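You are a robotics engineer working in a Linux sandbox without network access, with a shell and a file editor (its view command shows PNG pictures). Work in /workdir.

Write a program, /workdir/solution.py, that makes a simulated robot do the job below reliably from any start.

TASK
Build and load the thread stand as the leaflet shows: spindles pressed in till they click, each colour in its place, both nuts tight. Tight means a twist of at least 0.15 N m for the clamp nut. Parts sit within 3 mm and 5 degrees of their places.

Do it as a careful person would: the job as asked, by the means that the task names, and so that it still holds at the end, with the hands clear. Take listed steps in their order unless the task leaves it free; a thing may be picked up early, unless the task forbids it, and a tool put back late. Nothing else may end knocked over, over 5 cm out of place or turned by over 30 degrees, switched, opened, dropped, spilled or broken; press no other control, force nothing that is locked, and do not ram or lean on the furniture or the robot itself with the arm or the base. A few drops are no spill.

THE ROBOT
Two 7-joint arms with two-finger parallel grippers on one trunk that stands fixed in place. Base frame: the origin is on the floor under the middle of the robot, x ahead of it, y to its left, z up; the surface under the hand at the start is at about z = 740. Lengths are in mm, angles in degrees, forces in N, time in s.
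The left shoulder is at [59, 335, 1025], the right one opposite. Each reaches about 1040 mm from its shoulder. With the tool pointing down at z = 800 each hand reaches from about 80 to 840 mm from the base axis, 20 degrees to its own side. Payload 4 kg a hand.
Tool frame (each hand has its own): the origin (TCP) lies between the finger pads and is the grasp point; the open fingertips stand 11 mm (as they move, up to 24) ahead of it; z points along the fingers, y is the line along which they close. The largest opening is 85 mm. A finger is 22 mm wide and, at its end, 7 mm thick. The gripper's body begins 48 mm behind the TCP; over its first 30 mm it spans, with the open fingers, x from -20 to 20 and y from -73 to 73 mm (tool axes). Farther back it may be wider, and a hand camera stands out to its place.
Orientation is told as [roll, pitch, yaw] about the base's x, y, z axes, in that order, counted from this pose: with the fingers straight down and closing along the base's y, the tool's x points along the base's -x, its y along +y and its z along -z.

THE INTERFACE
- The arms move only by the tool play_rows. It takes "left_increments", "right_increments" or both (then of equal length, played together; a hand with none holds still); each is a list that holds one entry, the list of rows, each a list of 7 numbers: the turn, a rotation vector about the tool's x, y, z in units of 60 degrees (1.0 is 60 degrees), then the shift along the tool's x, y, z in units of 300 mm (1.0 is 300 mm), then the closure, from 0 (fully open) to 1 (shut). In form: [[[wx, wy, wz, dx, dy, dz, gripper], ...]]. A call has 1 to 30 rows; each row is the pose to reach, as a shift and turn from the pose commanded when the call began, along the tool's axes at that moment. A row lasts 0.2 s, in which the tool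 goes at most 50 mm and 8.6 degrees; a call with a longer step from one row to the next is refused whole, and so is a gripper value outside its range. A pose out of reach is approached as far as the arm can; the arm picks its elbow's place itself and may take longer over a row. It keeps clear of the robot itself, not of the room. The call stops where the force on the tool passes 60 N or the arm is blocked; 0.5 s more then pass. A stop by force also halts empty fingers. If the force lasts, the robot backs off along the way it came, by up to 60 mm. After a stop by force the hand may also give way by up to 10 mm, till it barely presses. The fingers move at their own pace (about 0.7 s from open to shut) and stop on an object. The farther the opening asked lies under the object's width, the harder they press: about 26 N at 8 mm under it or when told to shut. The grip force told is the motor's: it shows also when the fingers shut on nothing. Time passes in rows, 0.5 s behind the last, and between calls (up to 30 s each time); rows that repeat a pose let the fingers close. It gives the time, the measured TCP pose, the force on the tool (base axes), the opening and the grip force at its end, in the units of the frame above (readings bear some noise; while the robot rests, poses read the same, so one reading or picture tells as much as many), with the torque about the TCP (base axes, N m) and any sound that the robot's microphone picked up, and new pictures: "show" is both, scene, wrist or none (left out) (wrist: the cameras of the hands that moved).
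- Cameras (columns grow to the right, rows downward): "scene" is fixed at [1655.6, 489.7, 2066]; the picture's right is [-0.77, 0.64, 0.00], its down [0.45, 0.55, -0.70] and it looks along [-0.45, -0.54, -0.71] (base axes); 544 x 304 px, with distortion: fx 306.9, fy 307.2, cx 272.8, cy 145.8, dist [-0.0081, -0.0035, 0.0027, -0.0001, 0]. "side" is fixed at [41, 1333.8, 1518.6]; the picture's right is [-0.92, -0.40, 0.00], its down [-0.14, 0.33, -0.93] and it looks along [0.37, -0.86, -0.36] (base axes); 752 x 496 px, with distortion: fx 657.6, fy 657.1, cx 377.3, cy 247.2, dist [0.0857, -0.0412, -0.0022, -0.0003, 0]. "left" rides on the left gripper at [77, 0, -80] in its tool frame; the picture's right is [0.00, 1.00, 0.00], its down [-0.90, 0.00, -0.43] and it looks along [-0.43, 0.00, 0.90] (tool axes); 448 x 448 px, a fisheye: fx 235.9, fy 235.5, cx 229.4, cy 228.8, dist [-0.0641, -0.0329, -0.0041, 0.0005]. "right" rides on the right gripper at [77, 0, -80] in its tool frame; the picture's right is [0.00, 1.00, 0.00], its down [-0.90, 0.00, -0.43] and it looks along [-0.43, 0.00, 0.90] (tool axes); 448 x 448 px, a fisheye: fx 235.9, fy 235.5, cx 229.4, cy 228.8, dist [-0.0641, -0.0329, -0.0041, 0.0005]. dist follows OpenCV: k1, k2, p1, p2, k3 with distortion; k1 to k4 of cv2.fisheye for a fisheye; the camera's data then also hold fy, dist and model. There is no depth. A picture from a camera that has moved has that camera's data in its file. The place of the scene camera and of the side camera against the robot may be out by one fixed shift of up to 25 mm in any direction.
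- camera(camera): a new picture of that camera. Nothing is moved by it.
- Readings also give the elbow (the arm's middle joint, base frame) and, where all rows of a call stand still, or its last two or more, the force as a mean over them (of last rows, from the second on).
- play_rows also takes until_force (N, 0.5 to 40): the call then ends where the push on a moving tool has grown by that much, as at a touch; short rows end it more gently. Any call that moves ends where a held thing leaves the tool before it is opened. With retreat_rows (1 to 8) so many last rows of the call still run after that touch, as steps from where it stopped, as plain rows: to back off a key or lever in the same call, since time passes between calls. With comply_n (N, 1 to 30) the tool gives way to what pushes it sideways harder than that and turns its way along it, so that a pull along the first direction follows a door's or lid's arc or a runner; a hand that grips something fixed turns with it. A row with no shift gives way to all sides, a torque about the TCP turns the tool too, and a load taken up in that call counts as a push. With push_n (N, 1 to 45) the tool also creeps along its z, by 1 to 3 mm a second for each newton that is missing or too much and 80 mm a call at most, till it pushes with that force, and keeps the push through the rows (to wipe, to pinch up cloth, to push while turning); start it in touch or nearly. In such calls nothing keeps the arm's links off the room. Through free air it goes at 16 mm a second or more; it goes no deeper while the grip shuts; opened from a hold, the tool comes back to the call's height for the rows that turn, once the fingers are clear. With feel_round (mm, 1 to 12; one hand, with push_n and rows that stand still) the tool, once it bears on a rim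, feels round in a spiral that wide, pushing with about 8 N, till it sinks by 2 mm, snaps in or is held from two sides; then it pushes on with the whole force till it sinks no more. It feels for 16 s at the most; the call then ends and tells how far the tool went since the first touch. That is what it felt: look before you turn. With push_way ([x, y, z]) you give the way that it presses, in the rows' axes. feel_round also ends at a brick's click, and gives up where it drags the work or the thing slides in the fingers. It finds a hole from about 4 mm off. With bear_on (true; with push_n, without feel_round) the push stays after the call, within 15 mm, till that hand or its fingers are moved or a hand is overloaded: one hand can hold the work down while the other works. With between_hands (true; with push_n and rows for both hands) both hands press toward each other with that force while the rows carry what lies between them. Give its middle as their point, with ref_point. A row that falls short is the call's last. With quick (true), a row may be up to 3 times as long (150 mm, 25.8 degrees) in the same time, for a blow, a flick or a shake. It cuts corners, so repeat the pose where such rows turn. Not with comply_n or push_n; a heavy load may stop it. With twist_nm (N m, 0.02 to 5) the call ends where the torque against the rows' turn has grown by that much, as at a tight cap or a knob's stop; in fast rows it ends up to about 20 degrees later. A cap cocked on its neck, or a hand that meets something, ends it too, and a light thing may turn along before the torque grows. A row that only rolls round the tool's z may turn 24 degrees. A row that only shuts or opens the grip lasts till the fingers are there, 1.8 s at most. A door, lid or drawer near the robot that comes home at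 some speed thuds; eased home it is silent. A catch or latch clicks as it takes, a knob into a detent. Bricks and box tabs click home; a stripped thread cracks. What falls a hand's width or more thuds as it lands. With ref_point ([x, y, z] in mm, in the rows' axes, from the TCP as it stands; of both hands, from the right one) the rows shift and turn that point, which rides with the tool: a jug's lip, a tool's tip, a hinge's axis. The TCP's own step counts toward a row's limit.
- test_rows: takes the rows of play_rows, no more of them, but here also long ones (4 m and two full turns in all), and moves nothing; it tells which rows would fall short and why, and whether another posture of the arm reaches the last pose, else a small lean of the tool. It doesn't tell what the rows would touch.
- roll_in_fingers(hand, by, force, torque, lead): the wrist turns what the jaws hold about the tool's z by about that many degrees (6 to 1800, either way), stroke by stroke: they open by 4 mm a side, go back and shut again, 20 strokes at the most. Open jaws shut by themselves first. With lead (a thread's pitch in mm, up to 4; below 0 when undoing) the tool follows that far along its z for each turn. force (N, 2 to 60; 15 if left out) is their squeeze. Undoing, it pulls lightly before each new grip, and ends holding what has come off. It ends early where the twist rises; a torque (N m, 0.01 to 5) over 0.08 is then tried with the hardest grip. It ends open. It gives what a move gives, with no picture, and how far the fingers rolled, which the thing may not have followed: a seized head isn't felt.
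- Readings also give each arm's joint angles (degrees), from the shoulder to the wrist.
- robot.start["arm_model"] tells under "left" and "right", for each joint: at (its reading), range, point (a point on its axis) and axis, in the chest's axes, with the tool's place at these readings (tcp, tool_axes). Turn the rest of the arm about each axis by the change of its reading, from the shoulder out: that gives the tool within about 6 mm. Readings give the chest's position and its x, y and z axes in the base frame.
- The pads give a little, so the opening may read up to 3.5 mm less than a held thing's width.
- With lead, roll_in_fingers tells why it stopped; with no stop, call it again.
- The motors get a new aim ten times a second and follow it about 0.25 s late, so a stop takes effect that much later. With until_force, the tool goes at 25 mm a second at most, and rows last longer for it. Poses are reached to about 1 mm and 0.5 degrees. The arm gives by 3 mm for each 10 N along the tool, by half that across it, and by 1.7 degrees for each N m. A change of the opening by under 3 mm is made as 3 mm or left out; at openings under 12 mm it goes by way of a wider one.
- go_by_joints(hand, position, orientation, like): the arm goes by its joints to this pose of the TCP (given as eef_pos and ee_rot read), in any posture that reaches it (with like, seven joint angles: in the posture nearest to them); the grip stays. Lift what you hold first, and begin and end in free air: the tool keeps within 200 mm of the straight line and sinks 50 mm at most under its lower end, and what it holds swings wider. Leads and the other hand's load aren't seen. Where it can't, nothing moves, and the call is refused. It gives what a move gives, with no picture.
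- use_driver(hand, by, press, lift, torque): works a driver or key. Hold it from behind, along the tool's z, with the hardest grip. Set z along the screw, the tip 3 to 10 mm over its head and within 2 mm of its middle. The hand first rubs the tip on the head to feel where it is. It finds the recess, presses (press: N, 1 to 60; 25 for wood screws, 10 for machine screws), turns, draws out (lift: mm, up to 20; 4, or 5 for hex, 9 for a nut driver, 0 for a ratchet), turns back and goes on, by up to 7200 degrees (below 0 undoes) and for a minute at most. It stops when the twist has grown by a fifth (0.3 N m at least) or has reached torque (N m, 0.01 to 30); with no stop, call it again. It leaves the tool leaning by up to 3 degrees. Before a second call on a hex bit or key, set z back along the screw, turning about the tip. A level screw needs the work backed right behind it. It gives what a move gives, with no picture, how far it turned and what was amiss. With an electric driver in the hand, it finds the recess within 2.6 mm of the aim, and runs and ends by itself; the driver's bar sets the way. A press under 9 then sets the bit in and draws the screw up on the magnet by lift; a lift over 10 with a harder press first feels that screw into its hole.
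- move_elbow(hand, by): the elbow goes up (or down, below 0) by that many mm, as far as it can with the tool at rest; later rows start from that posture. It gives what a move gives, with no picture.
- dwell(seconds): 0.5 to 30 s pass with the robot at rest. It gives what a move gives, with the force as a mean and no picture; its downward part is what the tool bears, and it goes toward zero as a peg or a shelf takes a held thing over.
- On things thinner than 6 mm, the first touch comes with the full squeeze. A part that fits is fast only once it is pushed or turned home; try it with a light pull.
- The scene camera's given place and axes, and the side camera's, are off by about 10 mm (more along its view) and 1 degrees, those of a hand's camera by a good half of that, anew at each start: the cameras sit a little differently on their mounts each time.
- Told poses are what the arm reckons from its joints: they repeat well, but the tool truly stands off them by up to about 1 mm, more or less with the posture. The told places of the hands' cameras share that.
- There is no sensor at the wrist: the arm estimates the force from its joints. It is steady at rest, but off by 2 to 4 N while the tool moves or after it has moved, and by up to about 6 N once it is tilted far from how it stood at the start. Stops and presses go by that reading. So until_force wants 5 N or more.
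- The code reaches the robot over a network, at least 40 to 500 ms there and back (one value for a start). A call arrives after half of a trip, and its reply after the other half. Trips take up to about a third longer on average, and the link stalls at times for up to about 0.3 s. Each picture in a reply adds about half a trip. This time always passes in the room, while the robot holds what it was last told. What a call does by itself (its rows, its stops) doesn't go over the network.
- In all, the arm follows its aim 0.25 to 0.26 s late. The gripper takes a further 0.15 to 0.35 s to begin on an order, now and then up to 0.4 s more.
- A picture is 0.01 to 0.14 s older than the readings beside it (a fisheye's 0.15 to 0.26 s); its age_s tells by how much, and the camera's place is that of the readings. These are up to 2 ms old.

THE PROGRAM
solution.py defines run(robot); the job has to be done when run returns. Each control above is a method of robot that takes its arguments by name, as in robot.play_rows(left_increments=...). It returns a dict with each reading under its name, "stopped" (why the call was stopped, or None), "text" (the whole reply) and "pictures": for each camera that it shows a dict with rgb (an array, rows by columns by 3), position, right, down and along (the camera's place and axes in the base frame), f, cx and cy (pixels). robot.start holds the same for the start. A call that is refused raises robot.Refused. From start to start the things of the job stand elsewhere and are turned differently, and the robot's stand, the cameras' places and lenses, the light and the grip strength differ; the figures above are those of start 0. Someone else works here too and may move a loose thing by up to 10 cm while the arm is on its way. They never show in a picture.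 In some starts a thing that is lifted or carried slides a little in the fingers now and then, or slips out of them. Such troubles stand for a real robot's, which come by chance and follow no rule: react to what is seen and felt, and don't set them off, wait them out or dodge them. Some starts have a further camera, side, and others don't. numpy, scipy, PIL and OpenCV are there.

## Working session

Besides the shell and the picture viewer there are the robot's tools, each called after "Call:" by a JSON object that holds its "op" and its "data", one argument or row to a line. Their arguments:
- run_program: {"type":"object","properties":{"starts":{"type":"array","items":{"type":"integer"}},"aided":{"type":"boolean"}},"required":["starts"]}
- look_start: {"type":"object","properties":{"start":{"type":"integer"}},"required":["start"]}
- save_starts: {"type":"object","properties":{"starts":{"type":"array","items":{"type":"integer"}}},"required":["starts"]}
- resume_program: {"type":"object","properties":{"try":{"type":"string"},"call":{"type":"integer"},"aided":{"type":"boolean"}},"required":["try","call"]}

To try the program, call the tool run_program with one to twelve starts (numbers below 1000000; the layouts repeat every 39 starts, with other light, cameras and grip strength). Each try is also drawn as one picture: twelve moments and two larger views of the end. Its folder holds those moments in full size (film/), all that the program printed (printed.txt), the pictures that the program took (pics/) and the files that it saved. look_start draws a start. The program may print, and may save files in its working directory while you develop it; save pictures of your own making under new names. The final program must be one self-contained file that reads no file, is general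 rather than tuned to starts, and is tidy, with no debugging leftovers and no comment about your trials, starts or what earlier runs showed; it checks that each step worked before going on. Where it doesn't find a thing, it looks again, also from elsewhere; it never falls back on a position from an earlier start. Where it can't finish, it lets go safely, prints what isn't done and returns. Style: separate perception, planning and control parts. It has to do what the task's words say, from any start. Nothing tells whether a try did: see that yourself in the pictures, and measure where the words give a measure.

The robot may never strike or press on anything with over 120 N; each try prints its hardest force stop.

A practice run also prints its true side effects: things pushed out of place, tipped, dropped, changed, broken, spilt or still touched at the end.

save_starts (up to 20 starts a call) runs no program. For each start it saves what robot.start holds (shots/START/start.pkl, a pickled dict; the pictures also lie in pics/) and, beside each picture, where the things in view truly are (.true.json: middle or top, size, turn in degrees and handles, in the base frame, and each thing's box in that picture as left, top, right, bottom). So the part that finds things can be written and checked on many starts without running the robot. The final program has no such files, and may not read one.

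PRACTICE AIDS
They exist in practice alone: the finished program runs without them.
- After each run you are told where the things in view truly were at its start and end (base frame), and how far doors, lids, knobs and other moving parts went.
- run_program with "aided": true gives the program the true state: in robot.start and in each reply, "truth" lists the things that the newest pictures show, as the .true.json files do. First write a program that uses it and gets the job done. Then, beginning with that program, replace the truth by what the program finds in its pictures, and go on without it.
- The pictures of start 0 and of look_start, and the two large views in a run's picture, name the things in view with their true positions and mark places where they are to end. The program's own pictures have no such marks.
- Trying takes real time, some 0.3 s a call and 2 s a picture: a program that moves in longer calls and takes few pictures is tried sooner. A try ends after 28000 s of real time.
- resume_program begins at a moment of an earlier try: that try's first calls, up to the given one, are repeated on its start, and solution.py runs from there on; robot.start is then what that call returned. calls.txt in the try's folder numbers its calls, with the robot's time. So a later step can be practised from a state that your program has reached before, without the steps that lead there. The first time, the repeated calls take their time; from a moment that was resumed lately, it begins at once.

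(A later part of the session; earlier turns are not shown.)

Call:
{"op": "run_program", "data": {
  "starts": [2,3,5,9,13,17,20,21,31,4,23,29],
  "aided": true
}}

```text
start 2: the program ran to its end; ended at 1273 s after 393 calls; force stops 0; side effects: none; picture: runs/015_start2/film.png
truly, at the start (base frame, mm): red mini cone middle [695.0, 303.0, 786.0], turned -4.0 degrees; yellow mini cone middle [538.0, 299.0, 786.0], turned -157.0 degrees; blue mini cone middle [675.0, 214.0, 786.0], turned 116.0 degrees; green mini cone middle [567.0, 218.0, 786.0], turned -154.0 degrees; white mini cone middle [670.0, 421.0, 759.0], turned -20.0 degrees; purple mini cone middle [477.0, 231.0, 786.0], turned -177.0 degrees; square post middle [670.0, -295.0, 836.0], turned -90.0 degrees; square post middle [670.0, -375.0, 836.0], turned -90.0 degrees; thread guide bar middle [452.0, -65.0, 766.0], turned -90.0 degrees; spare bobbin middle [683.0, 139.0, 758.0], turned -123.0 degrees; cone spindle middle [447.0, -406.0, 764.0], turned -176.0 degrees; cone spindle middle [671.0, -246.0, 764.0], turned -19.0 degrees; cone spindle middle [566.0, -492.0, 764.0], turned -96.0 degrees; cone spindle middle [503.0, -461.0, 764.0], turned 127.0 degrees; cone spindle middle [480.0, -269.0, 764.0], turned -100.0 degrees; cone spindle middle [762.0, -385.0, 764.0], turned -174.0 degrees
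truly, at the end (base frame, mm): red mini cone middle [646.0, 7.0, 808.0], turned 6.0 degrees; yellow mini cone middle [645.0, -64.0, 808.0], turned 13.0 degrees; blue mini cone middle [645.0, -137.0, 808.0], turned 5.0 degrees; green mini cone middle [565.0, 7.0, 808.0], turned -74.0 degrees; white mini cone middle [566.0, -65.0, 808.0], turned 3.0 degrees; purple mini cone middle [566.0, -137.0, 808.0], turned -88.0 degrees; square post middle [605.0, 63.0, 840.0], turned -91.0 degrees; square post middle [605.0, -192.0, 840.0], turned -91.0 degrees; thread guide bar middle [605.0, -65.0, 910.0], turned -89.0 degrees; spare bobbin middle [547.0, -193.0, 770.0], turned -131.0 degrees; cone spindle middle [645.0, -65.0, 789.0], turned 65.0 degrees; cone spindle middle [565.0, -65.0, 789.0], turned 70.0 degrees; cone spindle middle [645.0, -137.0, 789.0], turned 39.0 degrees; cone spindle middle [565.0, 7.0, 789.0], turned 48.0 degrees; cone spindle middle [645.0, 7.0, 789.0], turned 11.0 degrees; cone spindle middle [565.0, -137.0, 789.0], turned 74.0 degrees

start 3: the program ran to its end; ended at 1413 s after 456 calls; force stops 0; side effects: none; picture: runs/015_start3/film.png
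truly, at the start (base frame, mm): red mini cone middle [397.0, 197.0, 786.0], turned 28.0 degrees; yellow mini cone middle [573.0, 133.0, 786.0], turned -131.0 degrees; blue mini cone middle [310.0, 309.0, 786.0], turned -59.0 degrees; green mini cone middle [560.0, 219.0, 786.0], turned 89.0 degrees; white mini cone middle [468.0, 128.0, 786.0], turned 50.0 degrees; purple mini cone middle [551.0, 332.0, 786.0], turned 163.0 degrees; square post middle [570.0, -295.0, 836.0], turned -90.0 degrees; square post middle [570.0, -375.0, 836.0], turned -90.0 degrees; thread guide bar middle [352.0, -65.0, 766.0], turned -90.0 degrees; spare bobbin middle [480.0, 360.0, 758.0], turned 124.0 degrees; cone spindle middle [388.0, -275.0, 770.0], turned 146.0 degrees; cone spindle middle [467.0, -428.0, 771.0], turned 127.0 degrees; cone spindle middle [571.0, -438.0, 764.0], turned 161.0 degrees; cone spindle middle [640.0, -136.0, 764.0], turned 80.0 degrees; cone spindle middle [286.0, -387.0, 759.0], turned -146.0 degrees; cone spindle middle [398.0, -443.0, 764.0], turned -95.0 degrees
truly, at the end (base frame, mm): red mini cone middle [546.0, 6.0, 808.0], turned 128.0 degrees; yellow mini cone middle [545.0, -65.0, 808.0], turned 168.0 degrees; blue mini cone middle [546.0, -138.0, 808.0], turned 44.0 degrees; green mini cone middle [465.0, 7.0, 808.0], turned 39.0 degrees; white mini cone middle [465.0, -65.0, 808.0], turned -14.0 degrees; purple mini cone middle [465.0, -137.0, 808.0], turned 73.0 degrees; square post middle [505.0, 63.0, 840.0], turned -91.0 degrees; square post middle [505.0, -192.0, 841.0], turned -90.0 degrees; thread guide bar middle [506.0, -65.0, 910.0], turned -90.0 degrees; spare bobbin middle [447.0, -194.0, 770.0], turned 33.0 degrees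; cone spindle middle [545.0, 7.0, 789.0], turned 92.0 degrees; cone spindle middle [465.0, -65.0, 789.0], turned 1.0 degrees; cone spindle middle [465.0, 7.0, 789.0], turned 12.0 degrees; cone spindle middle [545.0, -65.0, 789.0], turned -1.0 degrees; cone spindle middle [465.0, -137.0, 789.0], turned 178.0 degrees; cone spindle middle [545.0, -137.0, 789.0], turned 1.0 degrees

start 5: the program ran to its end; ended at 1342 s after 405 calls; force stops 0; side effects: none; picture: runs/015_start5/film.png
truly, at the start (base frame, mm): red mini cone middle [564.0, 113.0, 786.0], turned -35.0 degrees; yellow mini cone middle [382.0, 79.0, 786.0], turned -160.0 degrees; blue mini cone middle [348.0, 165.0, 786.0], turned 58.0 degrees; green mini cone middle [480.0, 157.0, 786.0], turned -13.0 degrees; white mini cone middle [400.0, 365.0, 759.0], turned -168.0 degrees; purple mini cone middle [586.0, 252.0, 786.0], turned 39.0 degrees; square post middle [570.0, -345.0, 836.0], turned -90.0 degrees; square post middle [570.0, -425.0, 836.0], turned -90.0 degrees; thread guide bar middle [352.0, -115.0, 766.0], turned -90.0 degrees; spare bobbin middle [537.0, 324.0, 751.0], turned 137.0 degrees; cone spindle middle [393.0, -324.0, 770.0], turned 25.0 degrees; cone spindle middle [280.0, -307.0, 758.0], turned -99.0 degrees; cone spindle middle [310.0, -391.0, 764.0], turned -24.0 degrees; cone spindle middle [444.0, -522.0, 764.0], turned 15.0 degrees; cone spindle middle [611.0, -390.0, 764.0], turned -24.0 degrees; cone spindle middle [649.0, -291.0, 764.0], turned -111.0 degrees
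truly, at the end (base frame, mm): red mini cone middle [546.0, -43.0, 808.0], turned 135.0 degrees; yellow mini cone middle [545.0, -115.0, 808.0], turned 7.0 degrees; blue mini cone middle [546.0, -186.0, 808.0], turned -152.0 degrees; green mini cone middle [465.0, -43.0, 808.0], turned 117.0 degrees; white mini cone middle [465.0, -115.0, 808.0], turned 47.0 degrees; purple mini cone middle [466.0, -187.0, 808.0], turned -176.0 degrees; square post middle [505.0, 13.0, 840.0], turned 89.0 degrees; square post middle [505.0, -243.0, 840.0], turned -92.0 degrees; thread guide bar middle [506.0, -115.0, 910.0], turned -90.0 degrees; spare bobbin middle [447.0, -242.0, 770.0], turned -52.0 degrees; cone spindle middle [545.0, -187.0, 789.0], turned -51.0 degrees; cone spindle middle [465.0, -115.0, 789.0], turned -8.0 degrees; cone spindle middle [545.0, -115.0, 789.0], turned 3.0 degrees; cone spindle middle [545.0, -43.0, 789.0], turned 36.0 degrees; cone spindle middle [465.0, -187.0, 789.0], turned 170.0 degrees; cone spindle middle [465.0, -43.0, 789.0], turned -8.0 degrees

start 9: the simulator could not run this start; take another

start 13: the simulator could not run this start; take another

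start 17: the simulator could not run this start; take another

start 20: the program ran to its end; ended at 1573 s after 629 calls; force stops 0; side effects: none; picture: runs/015_start20/film.png
truly, at the start (base frame, mm): red mini cone middle [463.0, 444.0, 786.0], turned 25.0 degrees; yellow mini cone middle [641.0, 223.0, 786.0], turned 157.0 degrees; blue mini cone middle [377.0, 357.0, 786.0], turned 23.0 degrees; green mini cone middle [572.0, 521.0, 759.0], turned 5.0 degrees; white mini cone middle [641.0, 378.0, 786.0], turned -116.0 degrees; purple mini cone middle [568.0, 292.0, 786.0], turned 37.0 degrees; square post middle [620.0, -195.0, 836.0], turned -90.0 degrees; square post middle [620.0, -275.0, 836.0], turned -90.0 degrees; thread guide bar middle [402.0, 35.0, 766.0], turned -90.0 degrees; spare bobbin middle [389.0, 237.0, 758.0], turned -134.0 degrees; cone spindle middle [475.0, -165.0, 784.0], turned -90.0 degrees; cone spindle middle [418.0, -291.0, 764.0], turned -119.0 degrees; cone spindle middle [587.0, -150.0, 764.0], turned 5.0 degrees; cone spindle middle [567.0, -297.0, 771.0], turned -133.0 degrees; cone spindle middle [678.0, -208.0, 764.0], turned 4.0 degrees; cone spindle middle [692.0, -328.0, 764.0], turned 31.0 degrees
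truly, at the end (base frame, mm): red mini cone middle [595.0, 108.0, 808.0], turned 84.0 degrees; yellow mini cone middle [596.0, 35.0, 808.0], turned -43.0 degrees; blue mini cone middle [596.0, -37.0, 808.0], turned 143.0 degrees; green mini cone middle [515.0, 107.0, 808.0], turned -135.0 degrees; white mini cone middle [515.0, 36.0, 808.0], turned -46.0 degrees; purple mini cone middle [515.0, -37.0, 808.0], turned -2.0 degrees; square post middle [555.0, 163.0, 840.0], turned -91.0 degrees; square post middle [555.0, -93.0, 840.0], turned -90.0 degrees; thread guide bar middle [556.0, 35.0, 910.0], turned -90.0 degrees; spare bobbin middle [498.0, -92.0, 770.0], turned 174.0 degrees; cone spindle middle [595.0, 107.0, 789.0], turned 79.0 degrees; cone spindle middle [595.0, -37.0, 789.0], turned -143.0 degrees; cone spindle middle [515.0, 35.0, 789.0], turned 31.0 degrees; cone spindle middle [595.0, 35.0, 789.0], turned 64.0 degrees; cone spindle middle [515.0, -37.0, 789.0], turned 32.0 degrees; cone spindle middle [515.0, 107.0, 789.0], turned 43.0 degrees
1563 Stopped: the right nut is not to be found. Not done: the right nut.

start 21: the program ran to its end; ended at 1508 s after 455 calls; force stops 0; side effects: none; picture: runs/015_start21/film.png
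truly, at the start (base frame, mm): red mini cone middle [591.0, 358.0, 786.0], turned -96.0 degrees; yellow mini cone middle [451.0, 321.0, 786.0], turned -160.0 degrees; blue mini cone middle [672.0, 402.0, 786.0], turned 81.0 degrees; green mini cone middle [631.0, 197.0, 786.0], turned 95.0 degrees; white mini cone middle [518.0, 411.0, 786.0], turned -83.0 degrees; purple mini cone middle [696.0, 237.0, 786.0], turned 103.0 degrees; square post middle [670.0, -245.0, 836.0], turned -90.0 degrees; square post middle [670.0, -325.0, 836.0], turned -90.0 degrees; thread guide bar middle [452.0, -15.0, 766.0], turned -90.0 degrees; spare bobbin middle [543.0, 246.0, 758.0], turned 173.0 degrees; cone spindle middle [630.0, -407.0, 764.0], turned 160.0 degrees; cone spindle middle [713.0, -411.0, 764.0], turned 113.0 degrees; cone spindle middle [744.0, -237.0, 764.0], turned -71.0 degrees; cone spindle middle [760.0, -328.0, 764.0], turned 137.0 degrees; cone spindle middle [383.0, -264.0, 765.0], turned 73.0 degrees; cone spindle middle [712.0, -136.0, 764.0], turned -13.0 degrees
truly, at the end (base frame, mm): red mini cone middle [644.0, 57.0, 808.0], turned -6.0 degrees; yellow mini cone middle [645.0, -15.0, 808.0], turned -70.0 degrees; blue mini cone middle [646.0, -87.0, 808.0], turned 11.0 degrees; green mini cone middle [565.0, 57.0, 808.0], turned 125.0 degrees; white mini cone middle [566.0, -15.0, 808.0], turned -83.0 degrees; purple mini cone middle [565.0, -87.0, 808.0], turned -67.0 degrees; square post middle [605.0, 113.0, 840.0], turned -91.0 degrees; square post middle [605.0, -143.0, 840.0], turned -92.0 degrees; thread guide bar middle [605.0, -15.0, 910.0], turned -89.0 degrees; spare bobbin middle [547.0, -143.0, 770.0], turned 92.0 degrees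; cone spindle middle [565.0, 57.0, 789.0], turned 57.0 degrees; cone spindle middle [645.0, -15.0, 789.0], turned 100.0 degrees; cone spindle middle [565.0, -87.0, 789.0], turned 175.0 degrees; cone spindle middle [565.0, -15.0, 789.0], turned -128.0 degrees; cone spindle middle [645.0, 57.0, 789.0], turned 150.0 degrees; cone spindle middle [645.0, -87.0, 789.0], turned 29.0 degrees
703 Setback with the red cone: it is not where it was seen

start 31: the program ran to its end; ended at 1545 s after 480 calls; force stops 0; side effects: none; picture: runs/015_start31/film.png
truly, at the start (base frame, mm): red mini cone middle [684.0, 121.0, 786.0], turned 170.0 degrees; yellow mini cone middle [480.0, 204.0, 786.0], turned -23.0 degrees; blue mini cone middle [484.0, 428.0, 759.0], turned 160.0 degrees; green mini cone middle [447.0, 271.0, 786.0], turned -179.0 degrees; white mini cone middle [588.0, 317.0, 786.0], turned -30.0 degrees; purple mini cone middle [557.0, 204.0, 786.0], turned -22.0 degrees; square post middle [670.0, -295.0, 836.0], turned -90.0 degrees; square post middle [670.0, -375.0, 836.0], turned -90.0 degrees; thread guide bar middle [452.0, -65.0, 766.0], turned -90.0 degrees; spare bobbin middle [649.0, 192.0, 758.0], turned -25.0 degrees; cone spindle middle [727.0, -274.0, 764.0], turned 35.0 degrees; cone spindle middle [732.0, -152.0, 764.0], turned 5.0 degrees; cone spindle middle [460.0, -309.0, 764.0], turned 53.0 degrees; cone spindle middle [480.0, -467.0, 764.0], turned -96.0 degrees; cone spindle middle [768.0, -344.0, 764.0], turned 125.0 degrees; cone spindle middle [708.0, -434.0, 764.0], turned -171.0 degrees
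truly, at the end (base frame, mm): red mini cone middle [645.0, 8.0, 808.0], turned 140.0 degrees; yellow mini cone middle [646.0, -65.0, 808.0], turned 108.0 degrees; blue mini cone middle [646.0, -137.0, 808.0], turned -178.0 degrees; green mini cone middle [565.0, 6.0, 808.0], turned 139.0 degrees; white mini cone middle [566.0, -64.0, 808.0], turned 80.0 degrees; purple mini cone middle [566.0, -137.0, 808.0], turned 8.0 degrees; square post middle [605.0, -193.0, 840.0], turned -1.0 degrees; square post middle [605.0, 63.0, 840.0], turned -91.0 degrees; thread guide bar middle [606.0, -63.0, 910.0], turned 90.0 degrees; spare bobbin middle [548.0, -192.0, 770.0], turned -105.0 degrees; cone spindle middle [565.0, -137.0, 789.0], turned 168.0 degrees; cone spindle middle [645.0, -65.0, 789.0], turned 70.0 degrees; cone spindle middle [645.0, 7.0, 789.0], turned 173.0 degrees; cone spindle middle [645.0, -137.0, 789.0], turned 11.0 degrees; cone spindle middle [565.0, 7.0, 789.0], turned 178.0 degrees; cone spindle middle [565.0, -65.0, 789.0], turned 130.0 degrees
310 Setback with spindle 3: the right arm finds no way there

start 4: the simulator could not run this start; take another

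start 23: the program ran to its end; ended at 1531 s after 648 calls; force stops 1, the hardest at 74 N; side effects: ts post1 on the floor; picture: runs/015_start23/film.png
truly, at the start (base frame, mm): red mini cone middle [460.0, 245.0, 786.0], turned 34.0 degrees; yellow mini cone middle [709.0, 273.0, 786.0], turned 5.0 degrees; blue mini cone middle [633.0, 173.0, 786.0], turned -29.0 degrees; green mini cone middle [470.0, 102.0, 786.0], turned 117.0 degrees; white mini cone middle [571.0, 364.0, 759.0], turned 2.0 degrees; purple mini cone middle [708.0, 69.0, 786.0], turned -79.0 degrees; square post middle [720.0, -345.0, 836.0], turned -90.0 degrees; square post middle [720.0, -425.0, 836.0], turned -90.0 degrees; thread guide bar middle [502.0, -115.0, 766.0], turned -90.0 degrees; spare bobbin middle [507.0, 163.0, 758.0], turned 54.0 degrees; cone spindle middle [775.0, -350.0, 764.0], turned 67.0 degrees; cone spindle middle [492.0, -472.0, 764.0], turned 3.0 degrees; cone spindle middle [439.0, -371.0, 758.0], turned 57.0 degrees; cone spindle middle [590.0, -525.0, 764.0], turned -100.0 degrees; cone spindle middle [513.0, -522.0, 764.0], turned 78.0 degrees; cone spindle middle [773.0, -509.0, 764.0], turned -5.0 degrees
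truly, at the end (base frame, mm): red mini cone middle [696.0, -42.0, 808.0], turned -16.0 degrees; yellow mini cone middle [696.0, -116.0, 808.0], turned -4.0 degrees; blue mini cone middle [695.0, -187.0, 808.0], turned -119.0 degrees; green mini cone middle [616.0, -42.0, 808.0], turned 128.0 degrees; white mini cone middle [616.0, -115.0, 808.0], turned -69.0 degrees; purple mini cone middle [616.0, -188.0, 808.0], turned -158.0 degrees; square post middle [655.0, 13.0, 840.0], turned 0.0 degrees; square post middle [1.0, 99.0, 7.0], turned 26.0 degrees; thread guide bar middle [502.0, -115.0, 766.0], turned -90.0 degrees; spare bobbin middle [597.0, -243.0, 770.0], turned 45.0 degrees; cone spindle middle [615.0, -187.0, 789.0], turned 177.0 degrees; cone spindle middle [695.0, -115.0, 789.0], turned 141.0 degrees; cone spindle middle [695.0, -43.0, 789.0], turned 114.0 degrees; cone spindle middle [695.0, -187.0, 789.0], turned 68.0 degrees; cone spindle middle [615.0, -115.0, 789.0], turned 7.0 degrees; cone spindle middle [615.0, -43.0, 789.0], turned 9.0 degrees
186 Setback with spindle 2: the right arm finds no way there
598 Setback with spindle 6: the right hand did not get there: stopped in row 3 (right hand): the force on the tool passed its limit at 74 N (the readings 
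823 Setback with the green cone: the right hand did not get there: stopped in row 5 (right hand): the held thing left the tool; the commanded pose is now 
961 Setback with the left post: there is no way to grip it as it was seen
1508 Stopped: the right post is not to be found. Not done: the right post, the guide bar, the left nut, the right nut.

start 29: the simulator could not run this start; take another
```

```bash
cd /workdir; ls -d runs/015*; for s in 9 13 17 4 29; do echo == $s; ls runs/015_start$s 2>/dev/null | head; tail -2 runs/015_start$s/log.txt 2>/dev/null | cut -c1-200; done; for s in 2 3 5 20 21 31 23; do tail -1 runs/015_start$s/log.txt; du -sh runs/015_start$s; done; df -h /workdir | tail -1
```

```text
runs/015_start13
runs/015_start17
runs/015_start2
runs/015_start20
runs/015_start21
runs/015_start23
runs/015_start29
runs/015_start3
runs/015_start31
runs/015_start4
runs/015_start5
runs/015_start9
== 9
dev.pkl
log.txt
pics
printed.txt
solution.py
 160.2 search ['bobbin'] [529.0,246.0,758.0] [41.0,41.0] views 33 3 1s
 160.2   found bobbin [528.0,247.0,758.0] 0.86 tilt 0 true-seen [-0.3,0.5,-0.1] tilt 0/0
== 13
dev.pkl
log.txt
pics
printed.txt
solution.py
 120.8     > play l 8  [606.2,439.1,886.6] [-18.0,-5.0,76.0] F [3.0,4.0,-0.0] gap 85.2 
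 124.2     > play l 13  [581.7,447.8,873.9] [19.0,5.0,136.0] F [0.0,0.0,-0.0] gap 85.2 
== 17
dev.pkl
log.txt
pics
printed.txt
solution.py
 161.2     > go_b r 0  [329.6,-479.5,1100.3] [0.0,-0.0,-90.0] F [-1.0,1.0,1.0] gap 85.3 
 165.5     > play r 18  [382.9,-322.3,879.0] [0.0,-19.0,-0.0] F [-1.0,0.0,-1.0] gap 85.3 
== 4
dev.pkl
log.txt
pics
printed.txt
solution.py
 115.4   found yellow cone [591.0,221.0,786.0] 0.91 tilt 0 true-seen [-0.0,0.1,0.0] tilt 0/0
 118.9     > play l 11  [650.8,390.4,892.6] [-17.0,-10.0,61.0] F [0.0,-2.0,-1.0] gap 85.3 
== 29
dev.pkl
log.txt
pics
printed.txt
solution.py
 160.2     > play r 9  [712.9,-30.8,863.1] [11.0,-6.0,-90.0] F [-2.0,1.0,1.0] gap 85.1 
 165.5     > play r 22  [676.7,49.4,870.3] [-16.0,-15.0,137.0] F [2.0,-3.0,2.0] gap 85.1 
1273.4 END real 3851
56M	runs/015_start2
1412.5 END real 4151
69M	runs/015_start3
1342.1 END real 4018
63M	runs/015_start5
1572.5 END real 4200
118M	runs/015_start20
1507.6 END real 4183
69M	runs/015_start21
1544.7 END real 4302
75M	runs/015_start31
1531.4 END real 3952
113M	runs/015_start23
/dev/vda        252G  3.5G   78G   5% /
```

```bash
cd /workdir && grep -v '    >' runs/015_start20/log.txt | grep -E 'search|found|PLAN|!!' | cut -c1-170 | awk '$1<130 || $1>1000' | head -70
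```

```text
  74.5 search 9 [556.0,36.0,770.0] [290.0,590.0] views 1 20 19s
  74.5   found red cone [463.0,444.0,786.0] 0.66 tilt 0 true-seen [-0.3,-0.0,-0.0] tilt 0/0
  74.5   found yellow cone [642.0,223.0,786.0] 0.91 tilt 0 true-seen [-0.5,-0.3,-0.0] tilt 0/0
  74.5   found blue cone [378.0,357.0,786.0] 0.71 tilt 0 true-seen [-0.7,0.1,-0.0] tilt 0/0
  74.5   found green cone [572.0,521.0,760.0] 0.58 tilt 94 true-seen [-0.2,0.2,-1.0] tilt 94/94
  74.5   found purple cone [569.0,292.0,786.0] 0.66 tilt 0 true-seen [-0.9,-0.2,-0.0] tilt 0/0
  74.5   found white cone [642.0,378.0,786.0] 0.92 tilt 0 true-seen [-0.6,0.1,-0.0] tilt 0/0
  74.5   found spindle [476.0,-164.0,784.0] 0.98 tilt 0 true-seen [-1.1,-0.6,-0.2] tilt 0/0
  74.5   found spindle [680.0,-208.0,764.0] 0.97 tilt 106 true-seen [-1.9,-0.1,-0.1] tilt 106/106
  74.5   found spindle [693.0,-327.0,764.0] 0.97 tilt 106 true-seen [-1.2,-1.0,-0.1] tilt 106/106
  74.5   found spindle [588.0,-150.0,764.0] 0.94 tilt 106 true-seen [-1.1,-0.1,-0.1] tilt 106/106
  74.5   found spindle [420.0,-291.0,764.0] 0.92 tilt 106 true-seen [-1.8,-0.1,-0.1] tilt 106/106
  74.5   found spindle [568.0,-296.0,771.0] 0.84 tilt 82 true-seen [-1.3,-1.2,-0.3] tilt 82/82
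  74.5   found nut [349.0,-258.0,758.0] 0.99 tilt 0 no truth
  74.5   found nut [330.0,-145.0,750.0] 0.59 tilt 43 no truth
  74.5   found bobbin [389.0,237.0,758.0] 0.84 tilt 0 true-seen [-0.4,0.2,-0.0] tilt 0/0
 115.7 search ['red cone'] [463.0,444.0,786.0] [71.0,71.0] views 21 3 2s
 115.7   found red cone [463.0,444.0,786.0] 0.78 tilt 0 true-seen [-0.2,-0.4,-0.0] tilt 0/0
1049.8 PLAN the right post: post right direct cost 0.9 from [621.0,-274.0,837.0] tilt 0 tool 0 0 hold [-0.0,0.0,139.5] w 14 28.0 28.0 0.2s real 2918
1087.8 PLAN the guide bar: guide bar right direct cost 1.0 from [403.0,35.0,766.0] tilt 0 tool 0 0 hold [36.0,0.0,18.2] w 22 36.0 36.0 0.4s real 2996
1121.9 PLAN the left nut: nut left direct cost 3.0 from [349.0,-258.0,758.0] tilt 0 tool 0 0 hold [-0.0,0.0,28.0] w 26.0 40.0 40.0 0.3s real 3066
1382.7 search ['nut'] [556.0,36.0,770.0] [290.0,590.0] views 148 12 3s
1382.7   found nut [331.0,-145.0,753.0] 0.49 tilt 90 no truth
1406.1 search ['nut'] [331.0,-145.0,753.0] [44.0,44.0] views 160 3 0s
1406.1 search ['nut'] [556.0,36.0,770.0] [290.0,590.0] views 148 12 2s
1456.0 search ['nut'] [556.0,36.0,770.0] [290.0,590.0] views 148 26 3s
1563.2 search ['nut'] [556.0,36.0,770.0] [290.0,590.0] views 148 58 5s
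1563.2 !! Stopped: the right nut is not to be found. Not done: the right nut.
```

```bash
cd /workdir && free -m; dmesg 2>/dev/null | tail -5; for s in 9 13 17 4 29; do ls -l --time-style=full-iso runs/015_start$s/log.txt | cut -c24-; cat runs/015_start$s/printed.txt | tail -2; done; ls -l --time-style=full-iso runs/015_start2/solution.py; cat /sys/fs/cgroup/memory.max /sys/fs/cgroup/memory.peak 2>/dev/null
```

```text
               total        used        free      shared  buff/cache   available
Mem:            3984         374        3413          13         422        3610
Swap:              0           0           0
t 6306 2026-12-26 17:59:16.901980979 +0000 runs/015_start9/log.txt
t 4827 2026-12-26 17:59:25.817981355 +0000 runs/015_start13/log.txt
t 6185 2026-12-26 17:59:25.817981355 +0000 runs/015_start17/log.txt
t 4795 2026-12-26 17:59:17.657981011 +0000 runs/015_start4/log.txt
t 6086 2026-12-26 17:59:18.949981066 +0000 runs/015_start29/log.txt
-rw-r--r-- 1 agent agent 110265 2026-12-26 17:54:36.548792527 +0000 runs/015_start2/solution.py
```

```bash
cd /workdir && cat src/c_sight.py
```

```text
# ======================================================================================
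# Perception
# ======================================================================================

FAINT, DOUBTFUL, LIKELY, SURE = 0.33, 0.45, 0.62, 0.8
SHAPE_ERROR, VIEW_ERROR = 0.9, 0.6


class View:
    """A picture from a hand's fisheye camera, with the camera's place and what the hand hides."""
    FIELD = 208
    SHRINK = 4

    def __init__(self, picture, hand, tool, gap, mount, bench):
        axes = np.transpose([picture[name] for name in ("right", "down", "along")])
        self.told = pose_of(picture["position"], Rotation.from_matrix(axes).as_matrix())
        self.focus = np.array([picture["f"], picture["fy"]])
        self.centre = np.array([picture["cx"], picture["cy"]])
        self.distortion = np.r_[picture["dist"][::-1], 1.0]
        self.rgb = np.ascontiguousarray(picture["rgb"])
        self.fingers = [solid.moved(tool) for solid in finger_ends(gap) + finger_links(gap) + [PALM]]
        self.hand, self.tool, self.bench = hand, tool, bench
        self.remount(mount)

    def remount(self, mount):
        """Corrects the camera's told place by how it truly sits on the hand."""
        self.pose = nudged(self.told, mount)
        self.eye = self.pose[:3, 3]

    def project(self, points):
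        local = (points - self.eye) @ self.pose[:3, :3]
        radius = np.sqrt(local[..., 0] ** 2 + local[..., 1] ** 2) + 1e-9
        angle = np.minimum(np.arctan2(radius, local[..., 2]), 1.25)
        scale = angle * np.polyval(self.distortion, angle ** 2) / radius
        return local[..., :2] * scale[..., None] * self.focus + self.centre

    @staticmethod
    def sample(image, pixels):
        flat = pixels.reshape(-1, pixels.shape[-2], 2).astype(np.float32)
        return cv2.remap(image, flat, None, cv2.INTER_LINEAR).reshape(pixels.shape[:-1] + image.shape[2:])

    def shows(self, point):
        return norm(point - self.eye) < 480 and self.sample(self.usable, self.project(point[None]))[0] > 0.9

    @cached_property
    def usable(self):
        """One where a pixel is within the lens's circle and not on the hand."""
        rows, columns = self.rgb.shape[:2]
        pixels = (grid(np.arange(rows // self.SHRINK), np.arange(columns // self.SHRINK))[:, ::-1] + 0.5) * self.SHRINK
        offsets, angles = (pixels - self.centre) / self.focus, np.linspace(0, 1.25, 60)
        angle = np.interp(norm(offsets), angles * np.polyval(self.distortion, angles ** 2), angles)
        rays = np.c_[unit(offsets) * np.sin(angle)[:, None], np.cos(angle)] @ self.pose[:3, :3].T
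        free = (norm(pixels - self.centre) < self.FIELD) & ~hidden(self.fingers, self.eye, self.eye + 300 * rays, 2.5)
        return cv2.resize(free.reshape(rows // self.SHRINK, -1).astype(np.float32), (columns, rows))

    @cached_property
    def image(self):
        """The picture with the grey of the mat as one."""
        image = cv2.GaussianBlur(self.rgb.astype(np.float32), (0, 0), 0.7)
        pixels = self.project(self.bench)
        colours = self.sample(image, pixels)[self.sample(self.usable, pixels) > 0.9]
        greys = colours[(np.ptp(colours, axis=1) < 0.22 * colours.max(1)) & (colours.max(1) > 70)]
        return image / (np.median(greys, axis=0) if len(greys) > 15 else np.float32(135))

    @cached_property
    def likeness(self):
        """For each pixel, how well it agrees with each of the looks, and then whether it is usable, up to 255."""
        value = self.image.max(2)
        shares = (self.image + 0.02) / (self.image + 0.02).sum(2, keepdims=True)
        tinted = norm(shares - np.float32(1 / 3))
        looks = [ramp(norm(shares - np.float32(tint)), 0.11, 0.055) * ramp(value, 0.3, 0.5) for tint in TINTS.values()]
        dark = ramp(np.log(value + 0.02), -0.1, -1.1) * ramp(tinted, 0.14, 0.08)
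        pale = ramp(value, 0.8, 1.5) * ramp(tinted, 0.08, 0.05)
        return (255 * np.dstack([*looks, dark, pale, np.ones_like(value)]) * self.usable[..., None]).astype(np.uint8)

    @cached_property
    def edges(self):
        """For each pixel the strength of its edge, times the cosine and the sine of twice its direction."""
        strength, way = edges_in(self.image.transpose(1, 0, 2), 0.012, 0.05)
        doubled = ndimage.gaussian_filter(strength * way ** 2, 1.2).T * (self.usable > 0.9)
        return np.dstack([doubled.real, doubled.imag]).astype(np.float32)

    def agreement(self, points, along):
        """How well each point lies on an edge that runs along a direction, from -1 to 1."""
        pixels = self.project(points)
        x, y = np.moveaxis(unit(self.project(points + along) - pixels), -1, 0)
        edges = self.sample(self.edges, pixels)
        return edges[..., 0] * (y ** 2 - x ** 2) - edges[..., 1] * 2 * x * y


def edges_in(image, faint, clear):
    """The strength of the edge at each pixel, and the way in which it gets brighter as a complex number."""
    image = cv2.GaussianBlur(np.log(image + 0.1), (0, 0), 0.6)
    slopes = np.gradient(image, axis=0) + 1j * np.gradient(image, axis=1)
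    steepest = np.take_along_axis(slopes, np.abs(slopes).argmax(2)[..., None], 2)[..., 0]
    return ramp(np.abs(steepest), faint, clear), steepest / (np.abs(steepest) + 1e-9)


def outline(kind, eye, spacing):
    """Points on a kind's contour and on its openings as seen from an eye in its own frame.

    Returns the points, the way outward at each, and which of them lie on an opening.
    """
    lens = inverse(axis_pose(eye, kind.middle - eye))

    def flat(points):
        local = apply(lens, points)
        return local[:, :2] / local[:, 2:]

    def facing(flats):
        return [solid for solid in flats if dot(unit(eye - solid.pose[:3, 3]), solid.pose[:3, 2]) > 0.35]

    loops = [solid.vertices() for solid in kind.solids + facing(kind.faces) + facing(kind.openings)]
    loops = [loop[cv2.convexHull(flat(loop).astype(np.float32), returnPoints=False)[:, 0]] for loop in loops]
    parts, walls = [], []
    for index, loop in enumerate(loops):
        sides = np.roll(loop, -1, axis=0) - loop
        ends = np.cumsum(norm(sides))
        walls.append(unit(cross(sides, loop - eye)))
        marks = spread(0, ends[-1], min(spacing, ends[-1] / (12 if index < len(kind.solids) else 20)))[1:] - 0.5
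        side = np.searchsorted(ends, marks)
        points = loop[side] + sides[side] - unit(sides[side]) * (ends[side] - marks)[:, None]
        parts.append((points, walls[-1][side], np.full(len(side), index)))
    points, outward, indices = (np.concatenate(values) for values in zip(*parts))
    beside = points + 0.8 * outward - eye
    shown = np.all([(beside @ wall.T).max(1) > 0 for wall in walls[:len(kind.solids)]], axis=0)
    shown |= indices >= len(kind.solids)
    return points[shown], outward[shown], indices[shown] >= len(kind.solids + facing(kind.faces))


@lru_cache(maxsize=None)
def round_outline(kind, slant):
    """The outline of a round kind, seen at a slant to its axis from the side of its x."""
    return outline(kind, kind.middle + 300 * direction(0, slant), 5.0)


def outline_in(view, thing):
    """The outline of a thing as a view has it, in the robot's frame."""
    spacing = max(norm(view.eye - thing.middle) / 110, thing.kind.size / 45)
    points, outward, is_opening = outline(thing.kind, apply(inverse(thing.pose), view.eye), spacing)
    return apply(thing.pose, points), outward @ thing.pose[:3, :3].T, is_opening


def edge_misses(view, thing, reach, blockers):
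    """How far the picture's edges lie from a thing's outline, looking within reach.

    This is counted in pixels or, from close by, in steps of the size to which the shapes are known.
    Returns the outline's points, how each moves in the picture, the misses and the edges' strengths.
    """
    points, outward, is_opening = outline_in(view, thing)
    pixels = view.project(points)
    normals = unit(view.project(points + outward) - pixels)
    grain = np.maximum(SHAPE_ERROR * view.focus[0] / norm(points - view.eye), 1)[:, None]
    slopes = np.stack([dot(view.project(points + axis) - pixels, normals) for axis in np.eye(3)], axis=1) / grain
    offsets = np.arange(-reach - 1.0, reach + 1.1, 0.5)
    colours = view.sample(view.image, pixels[:, None] + offsets[:, None] * (grain * normals)[:, None])
    changes = colours[:, 2:] - colours[:, :-2]
    dark_inside = is_opening | (thing.kind.look == "dark")
    rise = np.where(dark_inside[:, None], changes.mean(2), norm(changes) / np.sqrt(3))
    peaks = (rise[:, 1:-1] >= rise[:, :-2]) & (rise[:, 1:-1] > rise[:, 2:])
    nearness = np.exp(-0.7 * (offsets[2:-2] / reach) ** 2)
    best = np.argmax(peaks * np.tanh(rise[:, 1:-1] / (0.05 * reach)) * nearness, axis=1)
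    before, top, after = (rise[np.arange(len(best)), best + k] for k in range(3))
    misses = offsets[2:-2][best] + 0.25 * (before - after) / np.minimum(before - 2 * top + after, -1e-6)
    strengths = ramp(top, 0.012, 0.05) * peaks[np.arange(len(best)), best]
    seen = view.sample(view.usable, pixels + 2 * normals) > 0.9
    seen &= ~hidden(blockers, view.eye, points + outward, grow=-1.0)
    return points[seen], slopes[seen], np.where(strengths > 0, misses, reach)[seen], strengths[seen]


def fitted(thing, views, slack, blockers=(), frame=None, reaches=(6, 4, 3, 2, 2)):
    """The thing moved so that its outline lies on the edges in the views.

    slack tells how far it may be expected to shift and to turn, along the axes of the frame. The outline
    may also swell a little, and each view but the first may have the thing a little elsewhere.
    """
    frame = pose_of(thing.middle) if frame is None else frame
    stiffness = np.diag(1 / np.r_[slack, 0.5, 0.01, 0.01, 0.01, [VIEW_ERROR] * 3 * (len(views) - 1)] ** 2)
    change, start, kind = np.zeros(len(stiffness)), inverse(frame) @ thing.pose, thing.kind
    in_front = [near_line(blockers, view.eye, thing.middle, kind.size / 2) for view in views]
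    for reach in reaches:
        found = [edge_misses(view, Thing(kind, shifted(nudged(frame, change) @ start, offset)), reach, solids)
                 for view, offset, solids in zip(views, change[7:].reshape(-1, 3), in_front)]
        points, slopes, misses, strengths = (np.concatenate(values) for values in zip(*found))
        slopes, arms = slopes @ frame[:3, :3], apply(inverse(frame), points) - change[:3]
        by_view = block_diag(*(values[1] for values in found))
        rows = np.c_[slopes, np.radians(cross(arms, slopes)), np.ones(len(points)), by_view]
        misses, step = misses - change[6], np.zeros(len(change))
        for _ in range(4):
            weights = strengths / (1 + ((misses - rows @ step) / (0.3 * reach)) ** 2) ** 2
            weighted = rows.T * weights / 2
            step = np.linalg.solve(weighted @ rows + stiffness, weighted @ misses - stiffness @ change)
        change += step
    borne = strengths * ramp(np.abs(misses - rows @ step), 1.3, 0.5)
    return Thing(kind, nudged(frame, change) @ start, borne.sum() / max(len(borne), 25 * len(views[:3])), views)


def level_shifts(reach):
    return grid(spread(-reach, reach, 2.5), spread(-reach, reach, 2.5), (0,))


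def best_shift(thing, views, shifts):
    """The thing at whichever of the shifts lays its outline best on the edges in the views."""
    scores = np.zeros(len(shifts))
    for view in views:
        points, outward, _ = outline_in(view, thing)
        scores += view.agreement(points + shifts[:, None], cross(outward, unit(points - view.eye))).mean(1) / len(views)
    return Thing(thing.kind, shifted(thing.pose, shifts[scores.argmax()]), scores.max(), views)


def resting(kind, tilt, azimuth, level=0.0):
    """The pose in which a kind rests on a level with its middle over the origin."""
    pose = turn(UP, azimuth) @ turn(Y, tilt)
    lowest = apply(pose, kind.vertices)[:, 2].min() if tilt else 0.0
    return shifted(pose, (level - lowest) * UP - apply(pose, kind.middle) * (1, 1, 0))


def edge_field(view, lens, size, scale):
    """The view's edges on a square that faces it, as complex numbers along the way it gets brighter."""
    side = (np.arange(size) - size // 2) * scale
    pixels = view.project(apply(lens, grid(side, side, (0,))).reshape(size, size, 3))
    strength, way = edges_in(view.sample(view.image, pixels), 0.015, 0.07)
    return strength * (view.sample(view.usable, pixels) > 0.9), way


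def guesses(kind, views, places, levels, count=3):
    """The few stances, at any of the places and levels, whose outlines lie best on the views' edges."""
    size, scale = 128, 1.4
    spin = np.clip(700 / kind.size, 10, 22)
    stances = [resting(kind, tilt, azimuth) for tilt in kind.tilts + kind.propped
               for azimuth in (spread(0, 360, spin)[1:] if tilt % 180 else [0])]
    shifts = np.vstack([places + level * UP for level in np.unique(2 * np.round(levels / 2))])
    centre, scores = shifts.mean(0), np.zeros((len(stances), len(shifts)))
    for view in views:
        lens = axis_pose(centre + 15 * UP, view.eye - centre)
        strength, way = edge_field(view, lens, size, scale)
        signed, unsigned = (np.complex64(ndimage.gaussian_filter(strength * way ** k, 0.8)).ravel() for k in (1, 2))
        offsets = np.round((shifts - centre) @ lens[:3, :2] / scale).astype(int) @ (size, 1)
        for stance, score in zip(stances, scores):
            sight = lens[:3, 2] @ stance[:3, :3]
            pose = shifted(stance, centre) @ turn(UP, angle_about(UP, X, sight))
            points, outward, is_opening = round_outline(kind, 3 * round(angle_between(sight, UP) / 3))
            cells = np.round(apply(inverse(lens) @ pose, points)[:, :2] / scale).astype(int) + size // 2
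            cells = cells @ (size, 1) + offsets[:, None]
            normals = (outward @ pose[:3, :3].T @ lens[:3, :2] @ (1, -1j)).astype(np.complex64)
            share = 0.6 * (is_opening | (kind.look == "dark")).astype(np.float32)
            agreement = (dot(share * normals, signed.take(cells, mode="clip"))
                         + dot((1 - share) * normals ** 2, unsigned.take(cells, mode="clip")))
            score += agreement.real / len(points) / len(views)
    chosen = []
    for index in np.argsort(-scores.max(1)):
        thing = Thing(kind, shifted(stances[index], shifts[scores[index].argmax()]), scores[index].max())
        if len(chosen) < count and all(angle_between(thing.pose[:3, 2], other.pose[:3, 2]) > 22 for other in chosen):
            chosen.append(thing)
    return [thing for thing in chosen if thing.support > max(0.22, 0.7 * chosen[0].support)]


def settled(thing, views, others):
    """A loose thing fitted to the views. A round one that is near a stance of rest is set on what lies under it."""
    kind, free, level = thing.kind, (8, 8, 6, 15, 15, 15), (8, 8, 0.1, 0.05, 0.05, 8)
    if kind.is_long:
        return fitted(thing, views, (8, 8, 6, 2, 2, 2) if thing.tilt > 0.01 else level, others)
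    if thing.tilt > 1:
        thing = fitted(thing, views, free, others)
    if kind.reversible and thing.tilt > 90:
        thing.pose = turn_about(thing.middle, thing.pose[:3, 0], 180) @ thing.pose
    tilt = min(kind.tilts, key=lambda tilt: abs(tilt - thing.tilt))
    pose = turn_about(thing.middle, unit(cross(thing.pose[:3, 2], UP)), thing.tilt - tilt) @ thing.pose
    feet = apply(pose, kind.vertices if tilt else np.zeros((1, 3)))
    feet = feet[feet[:, 2] < feet[:, 2].min() + 1]
    ground = height_under(near_line(others, thing.middle, thing.middle + UP, kind.size), feet + 14 * UP)
    rise = np.clip(ground.max() - feet[:, 2].min(), -14, 14)
    if abs(thing.tilt - tilt) > 12 or tilt and np.ptp(ground) > 1:
        return thing
    at_rest = fitted(Thing(kind, shifted(pose, rise * UP)), views, level, others)
    return at_rest if not tilt or at_rest.support > thing.support - 0.12 else thing


def sunk_in(solids, points, depth):
    """The share of the points that lie so deep within one of the solids."""
    near = near_line(solids, points.mean(0), points.mean(0) + UP, norm(np.ptp(points, axis=0)) / 2 - depth + 3)
    return np.mean(np.any([solid.entry(points, UP, grow=-depth) < 0 for solid in near], axis=0))


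def is_plausible(thing, views, others):
    """Whether the thing has the colour of its kind, and neither floats nor is sunk into something else."""
    skin = apply(thing.pose, thing.kind.skin)
    unplugged = skin[thing.kind.skin[:, 2] >= thing.kind.plugged]
    if not sunk_in(others, skin, -6.0) or sunk_in(others, unplugged, 2.5) > 0.08:
        return False
    shares = np.mean([view.sample(view.likeness, view.project(skin)).mean(0) for view in views], axis=0) / 255
    colours = {look: shares[LOOKS.index(look)] for look in THREADS if look in LOOKS}
    colour = max(colours, key=colours.get) if max(colours.values()) > 0.15 else None
    return colour == (thing.kind.look if thing.kind.look in colours else None)


def is_plain(thing):
    """Whether a thing is surely seen and rests as its kind mostly does."""
    is_usual = thing.tilt < 1 or min(abs(thing.tilt - tilt) for tilt in thing.kind.tilts) < 1 and not thing.kind.reversible
    return thing.support > SURE and is_usual and not thing.kind.is_long


def likeliest(things, views, others):
    """Of several guesses at a thing, the one that fits the views best, or None."""
    fits = [settled(thing, views, others) for thing in things]
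    fits = [thing for thing in fits if thing.support > DOUBTFUL and is_plausible(thing, views, others)]
    return max(fits, key=lambda thing: thing.support + 0.08 * (thing.tilt < 1), default=None)


def surest(things, count):
    return sorted(things, key=lambda thing: -thing.support)[:count]


def nearest_views(views, point, count):
    return sorted((view for view in views if view.shows(point)), key=lambda view: norm(view.eye - point))[:count]


class Search:
    """Looks for things within an area by laying the views over each other at various heights."""

    def __init__(self, views, centre, half, step=2.5):
        self.views, self.step = views, step
        shape = np.ceil(2 * np.asarray(half) / step).astype(int) + 1
        self.cells = grid(*map(np.arange, shape), (0,)).reshape(*shape, 3) * step + np.r_[centre[:2] - half, 0]
        self.open = np.ones(shape, bool)
        self._layers = {}

    def layer(self, look, level):
        """A likeness on a level plane, as a mean over the views that gives near ones more weight."""
        level = 2 * self.step * round(level / (2 * self.step))
        if level not in self._layers:
            points, total = self.cells + level * UP, 0
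            for view in self.views:
                weights = np.minimum(300 ** 2 / dot(points - view.eye, points - view.eye), 2).astype(np.float32) ** 2
                total = total + view.sample(view.likeness, view.project(points)) * weights[..., None]
            self._layers[level] = total[..., :-1] / (total[..., -1:] + 12)
        return np.ascontiguousarray(self._layers[level][..., LOOKS.index(look)])

    def rule_out(self, solids):
        """Nothing else is looked for under or over these solids."""
        for solid in solids:
            near = norm(self.cells[..., :2] - solid.pose[:2, 3]) < norm(solid.half) + 6
            self.open[near] &= np.isinf(solid.entry(self.cells[near] + 2000 * UP, -UP, grow=4.0))

    def footprint(self, kind, level):
        """An upright thing on a level, where its footprint stands out best, fitted to the views."""
        half, options = int(kind.size / 2 / self.step) + 6, []
        for azimuth in spread(0, 360 / kind.twins, 150 * self.step / kind.size)[1:]:
            stance, inside = turn(UP, azimuth), np.zeros((2 * half + 1,) * 2, np.uint8)
            for solid in kind.solids:
                corners = apply(stance, solid.vertices())[:, 1::-1] / self.step + half
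                cv2.fillConvexPoly(inside, cv2.convexHull(np.round(16 * corners).astype(np.int32)), 1, shift=4)
            rim = inside - cv2.erode(inside, np.ones((7, 7)))
            around = cv2.dilate(inside, np.ones((7, 7))) - inside
            score = cv2.filter2D(self.layer(kind.look, level), -1, rim / rim.sum() - around / around.sum(),
                                 borderType=cv2.BORDER_CONSTANT)
            options.append((score.max(), shifted(stance, self.cells.reshape(-1, 3)[score.argmax()] + level * UP)))
        thing = Thing(kind, max(options, key=lambda option: option[0])[1])
        return fitted(thing, self.views, (8, 8, 0.5, 0.05, 0.05, 3), reaches=(8, 6, 4, 3, 2, 2))

    def peaks(self, score, count):
        """Up to so many open cells at which a score peaks, the highest first."""
        is_peak = (score == ndimage.maximum_filter(score, 9)) & (score > 0.05) & self.open
        return self.cells[is_peak][np.argsort(-score[is_peak])[:count]]

    def blobs(self, kind, count, ground):
        """The places where a small patch with the kind's look stands out most."""
        def patches(look, height, width):
            layer = self.layer(look, MAT_TOP + height)
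            if raised.any():
                layer = np.where(raised, self.layer(look, BASE_TOP + height), layer)
            disc = cv2.getStructuringElement(cv2.MORPH_ELLIPSE, (2 * int(0.9 * width / self.step) + 1,) * 2)
            return cv2.GaussianBlur(cv2.morphologyEx(layer, cv2.MORPH_TOPHAT, disc), (0, 0), width / 5 / self.step)

        raised = self.open & (ground > BASE_TOP - 3)
        width, height = np.ptp(kind.vertices, axis=0)[[0, 2]]
        score = patches(kind.look, min(width, height) / 2, width)
        for hole in kind.openings[:1]:
            score += 0.7 * patches("dark", height, 2 * hole.half[0])
        return self.peaks(score, count)

    def round_things(self, kind, count, others, ground):
        """Up to so many things of a kind that may lie in any way on the ground, the surest first."""
        found, was_open = [], self.open.copy()
        for blob in self.blobs(kind, count + int(800 / kind.size), ground):
            views = nearest_views(self.views, blob + MAT_TOP * UP, 4)
            near = self.open & (norm(self.cells - blob) < 0.3 * kind.size)
            if len(views) < 2 or near.sum() < 9:
                continue
            thing = likeliest(guesses(kind, views, self.cells[near], ground[near]), views, others)
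            if thing:
                found.append(thing)
                self.rule_out(thing.solids if thing.support > LIKELY else [])
            if sum(thing.support > SURE for thing in found) == count:
                break
        self.open = was_open
        return surest(found, count)

    def straight_edges(self, view, others):
        """The long straight edges in a view that the other views place off all that is known.

        Each is given by how well those views agree on it, and by its two ends in space.
        """
        low, high = self.cells[0, 0] + MAT_TOP * UP, self.cells[-1, -1]
        x, y = (np.arange(low[axis], high[axis]) for axis in (0, 1))
        red = view.sample(view.image, view.project(grid(x, y, (MAT_TOP,)).reshape(len(x), len(y), 3)))[..., 0]
        lines = cv2.createLineSegmentDetector().detect(np.uint8(np.clip(150 + 90 * np.log(red + 0.1), 0, 255)))[0]
        heights = spread(TABLE, min(POST_TOP, view.eye[2] - 60), 3.5)
        shares = (view.eye[2] - grid(heights, heights)[..., None]) / (view.eye[2] - MAT_TOP)
        for line in [] if lines is None else lines.reshape(-1, 2, 2):
            on_mat = low + np.c_[line[:, ::-1], (0, 0)]
            if norm(line[1] - line[0]) < 30 or view not in nearest_views(self.views, on_mat.mean(0), 3):
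                continue
            ends = view.eye + shares * (on_mat - view.eye)
            points, along = np.linspace(ends[:, 0], ends[:, 1], 10, axis=1), unit(ends[:, 1:] - ends[:, :1])
            scores = np.mean([other.agreement(points, along).mean(1)
                              for other in nearest_views(self.views, on_mat.mean(0), 6)], axis=0)
            if sunk_in(others, points[scores.argmax()], -4.0) < 0.5:
                yield scores.max(), *ends[scores.argmax()]

    def lying(self, kind, others):
        """Guesses at a long thing that lies or leans along one of the straight edges."""
        edges = [edge for view in self.views for edge in self.straight_edges(view, others)]
        stance = resting(kind, kind.tilts[-1], 0)
        thickness = apply(stance, kind.vertices)[:, 2].max()
        for _, start, end in sorted(edges, key=lambda edge: -edge[0] * norm(edge[2] - edge[1]) ** 0.3)[:14]:
            leeway = max(kind.size - norm(end - start), 0) / 2 + 12
            shifts = grid(spread(-leeway, leeway, 3), spread(-12, 12, 2), (-thickness, -thickness / 2))
            views = nearest_views(self.views, (start + end) / 2, 4)
            for way in (end - start, start - end):
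                frame = axis_pose((start + end) / 2, way) @ turn(Y, -90)
                yield best_shift(Thing(kind, frame @ stance), views, shifts @ frame[:3, :3].T)

    def standing(self, kind):
        """Guesses at a long thing that stands on the mat, where the views agree most on upright edges."""
        scores = sum(ndimage.maximum_filter(np.mean([view.agreement(self.cells + (MAT_TOP + height) * UP, UP)
                                                     for height in spread(10, kind.size - 30, 20)], axis=0), 7)
                     for view in self.views)
        for spot in self.peaks(cv2.GaussianBlur(scores, (0, 0), 2), 3) + MAT_TOP * UP:
            views = nearest_views(self.views, spot, 4)
            for azimuth in range(0, 90, 18) if views else ():
                yield best_shift(Thing(kind, shifted(turn(UP, azimuth), spot)), views, level_shifts(10))

    def long_things(self, kind, stored, others):
        """A list with the likeliest long thing of a kind, if there is one: in a store, or in any other way."""
        options = [Thing(kind, pose, 1.0, nearest_views(self.views, pose[:3, 3], 4)) for pose in stored]
        options += surest(self.lying(kind, others), 8) + surest(self.standing(kind) if kind is POST else (), 4)
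        fits = [likeliest([thing], thing.views, others) for thing in options if thing.views and thing.support > 0.15]
        return surest(filter(None, fits), 1)


def hold_in(view, kind, hold):
    """The tool's pose in the frame of the thing that it holds, or None if that does not show about where it was."""
    expected = Thing(kind, view.tool @ inverse(hold))
    seen = fitted(expected, [view], (2, 0.6, 2, 0.5, 2.5, 0.5), frame=view.tool @ pose_of(12 * UP))
    return inverse(seen.pose) @ view.tool if seen.support > DOUBTFUL else None


def dark_spot(view, point, radius, reach):
    """Where the dark spot of this radius that lies nearest to a point on a level face shows, or None."""
    side = spread(-reach - 2 * radius, reach + 2 * radius, 0.3)
    points = point + grid(side, side, (0,)).reshape(len(side), len(side), 3)
    pixels = view.project(points)
    green = view.sample(view.image, pixels)[..., 1]
    ground = np.median(green)
    labels, count = ndimage.label((green < 0.55 * ground) | (view.sample(view.usable, pixels) < 0.9))
    spots = []
    for label in set(range(1, count + 1)) - set(np.r_[labels[[0, -1]].ravel(), labels[:, [0, -1]].ravel()]):
        blob = labels == label
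        if 0.5 < blob.sum() * 0.3 ** 2 / (np.pi * radius ** 2) < 1.6:
            weights = ramp(green, 0.75 * ground, 0.45 * ground) * ndimage.binary_dilation(blob, iterations=6)
            spots.append(np.tensordot(weights, points, 2) / weights.sum())
    return view.project(min(spots, key=lambda spot: norm(spot - point))) if spots else None


def calibrate(views, base):
    """From one hand's views of the base's holes: the base's pose, and how the camera sits on the hand.

    Returns None if the holes do not show or do not agree.
    """
    spots = HOLES - 1.1 * UP
    slack = np.array([8, 8, 8, 1, 1, 1, 100, 100, 0.8, 30])

    def unpack(values):
        for view in views:
            view.remount(values[:6])
        return nudged(base, np.r_[values[6:9], 0, 0, values[9]]), values[:6]

    def misses(values):
        pose, _ = unpack(values)
        offsets = [view.project(apply(pose, spot)) - pixel for view, spot, pixel in seen]
        return np.concatenate([*offsets, 0.4 * values / slack])

    values = np.zeros(len(slack))
    for reach in (22, 8, 4):
        pose, _ = unpack(values)
        seen = [(view, spot, dark_spot(view, apply(pose, spot), 4.0, reach)) for view in views for spot in spots]
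        seen = [sighting for sighting in seen if sighting[2] is not None]
        values = least_squares(misses, values, loss="soft_l1", f_scale=0.5, x_scale=slack).x
    return unpack(values) if len(seen) >= 18 and np.median(np.abs(misses(values))) < 0.5 else None
```

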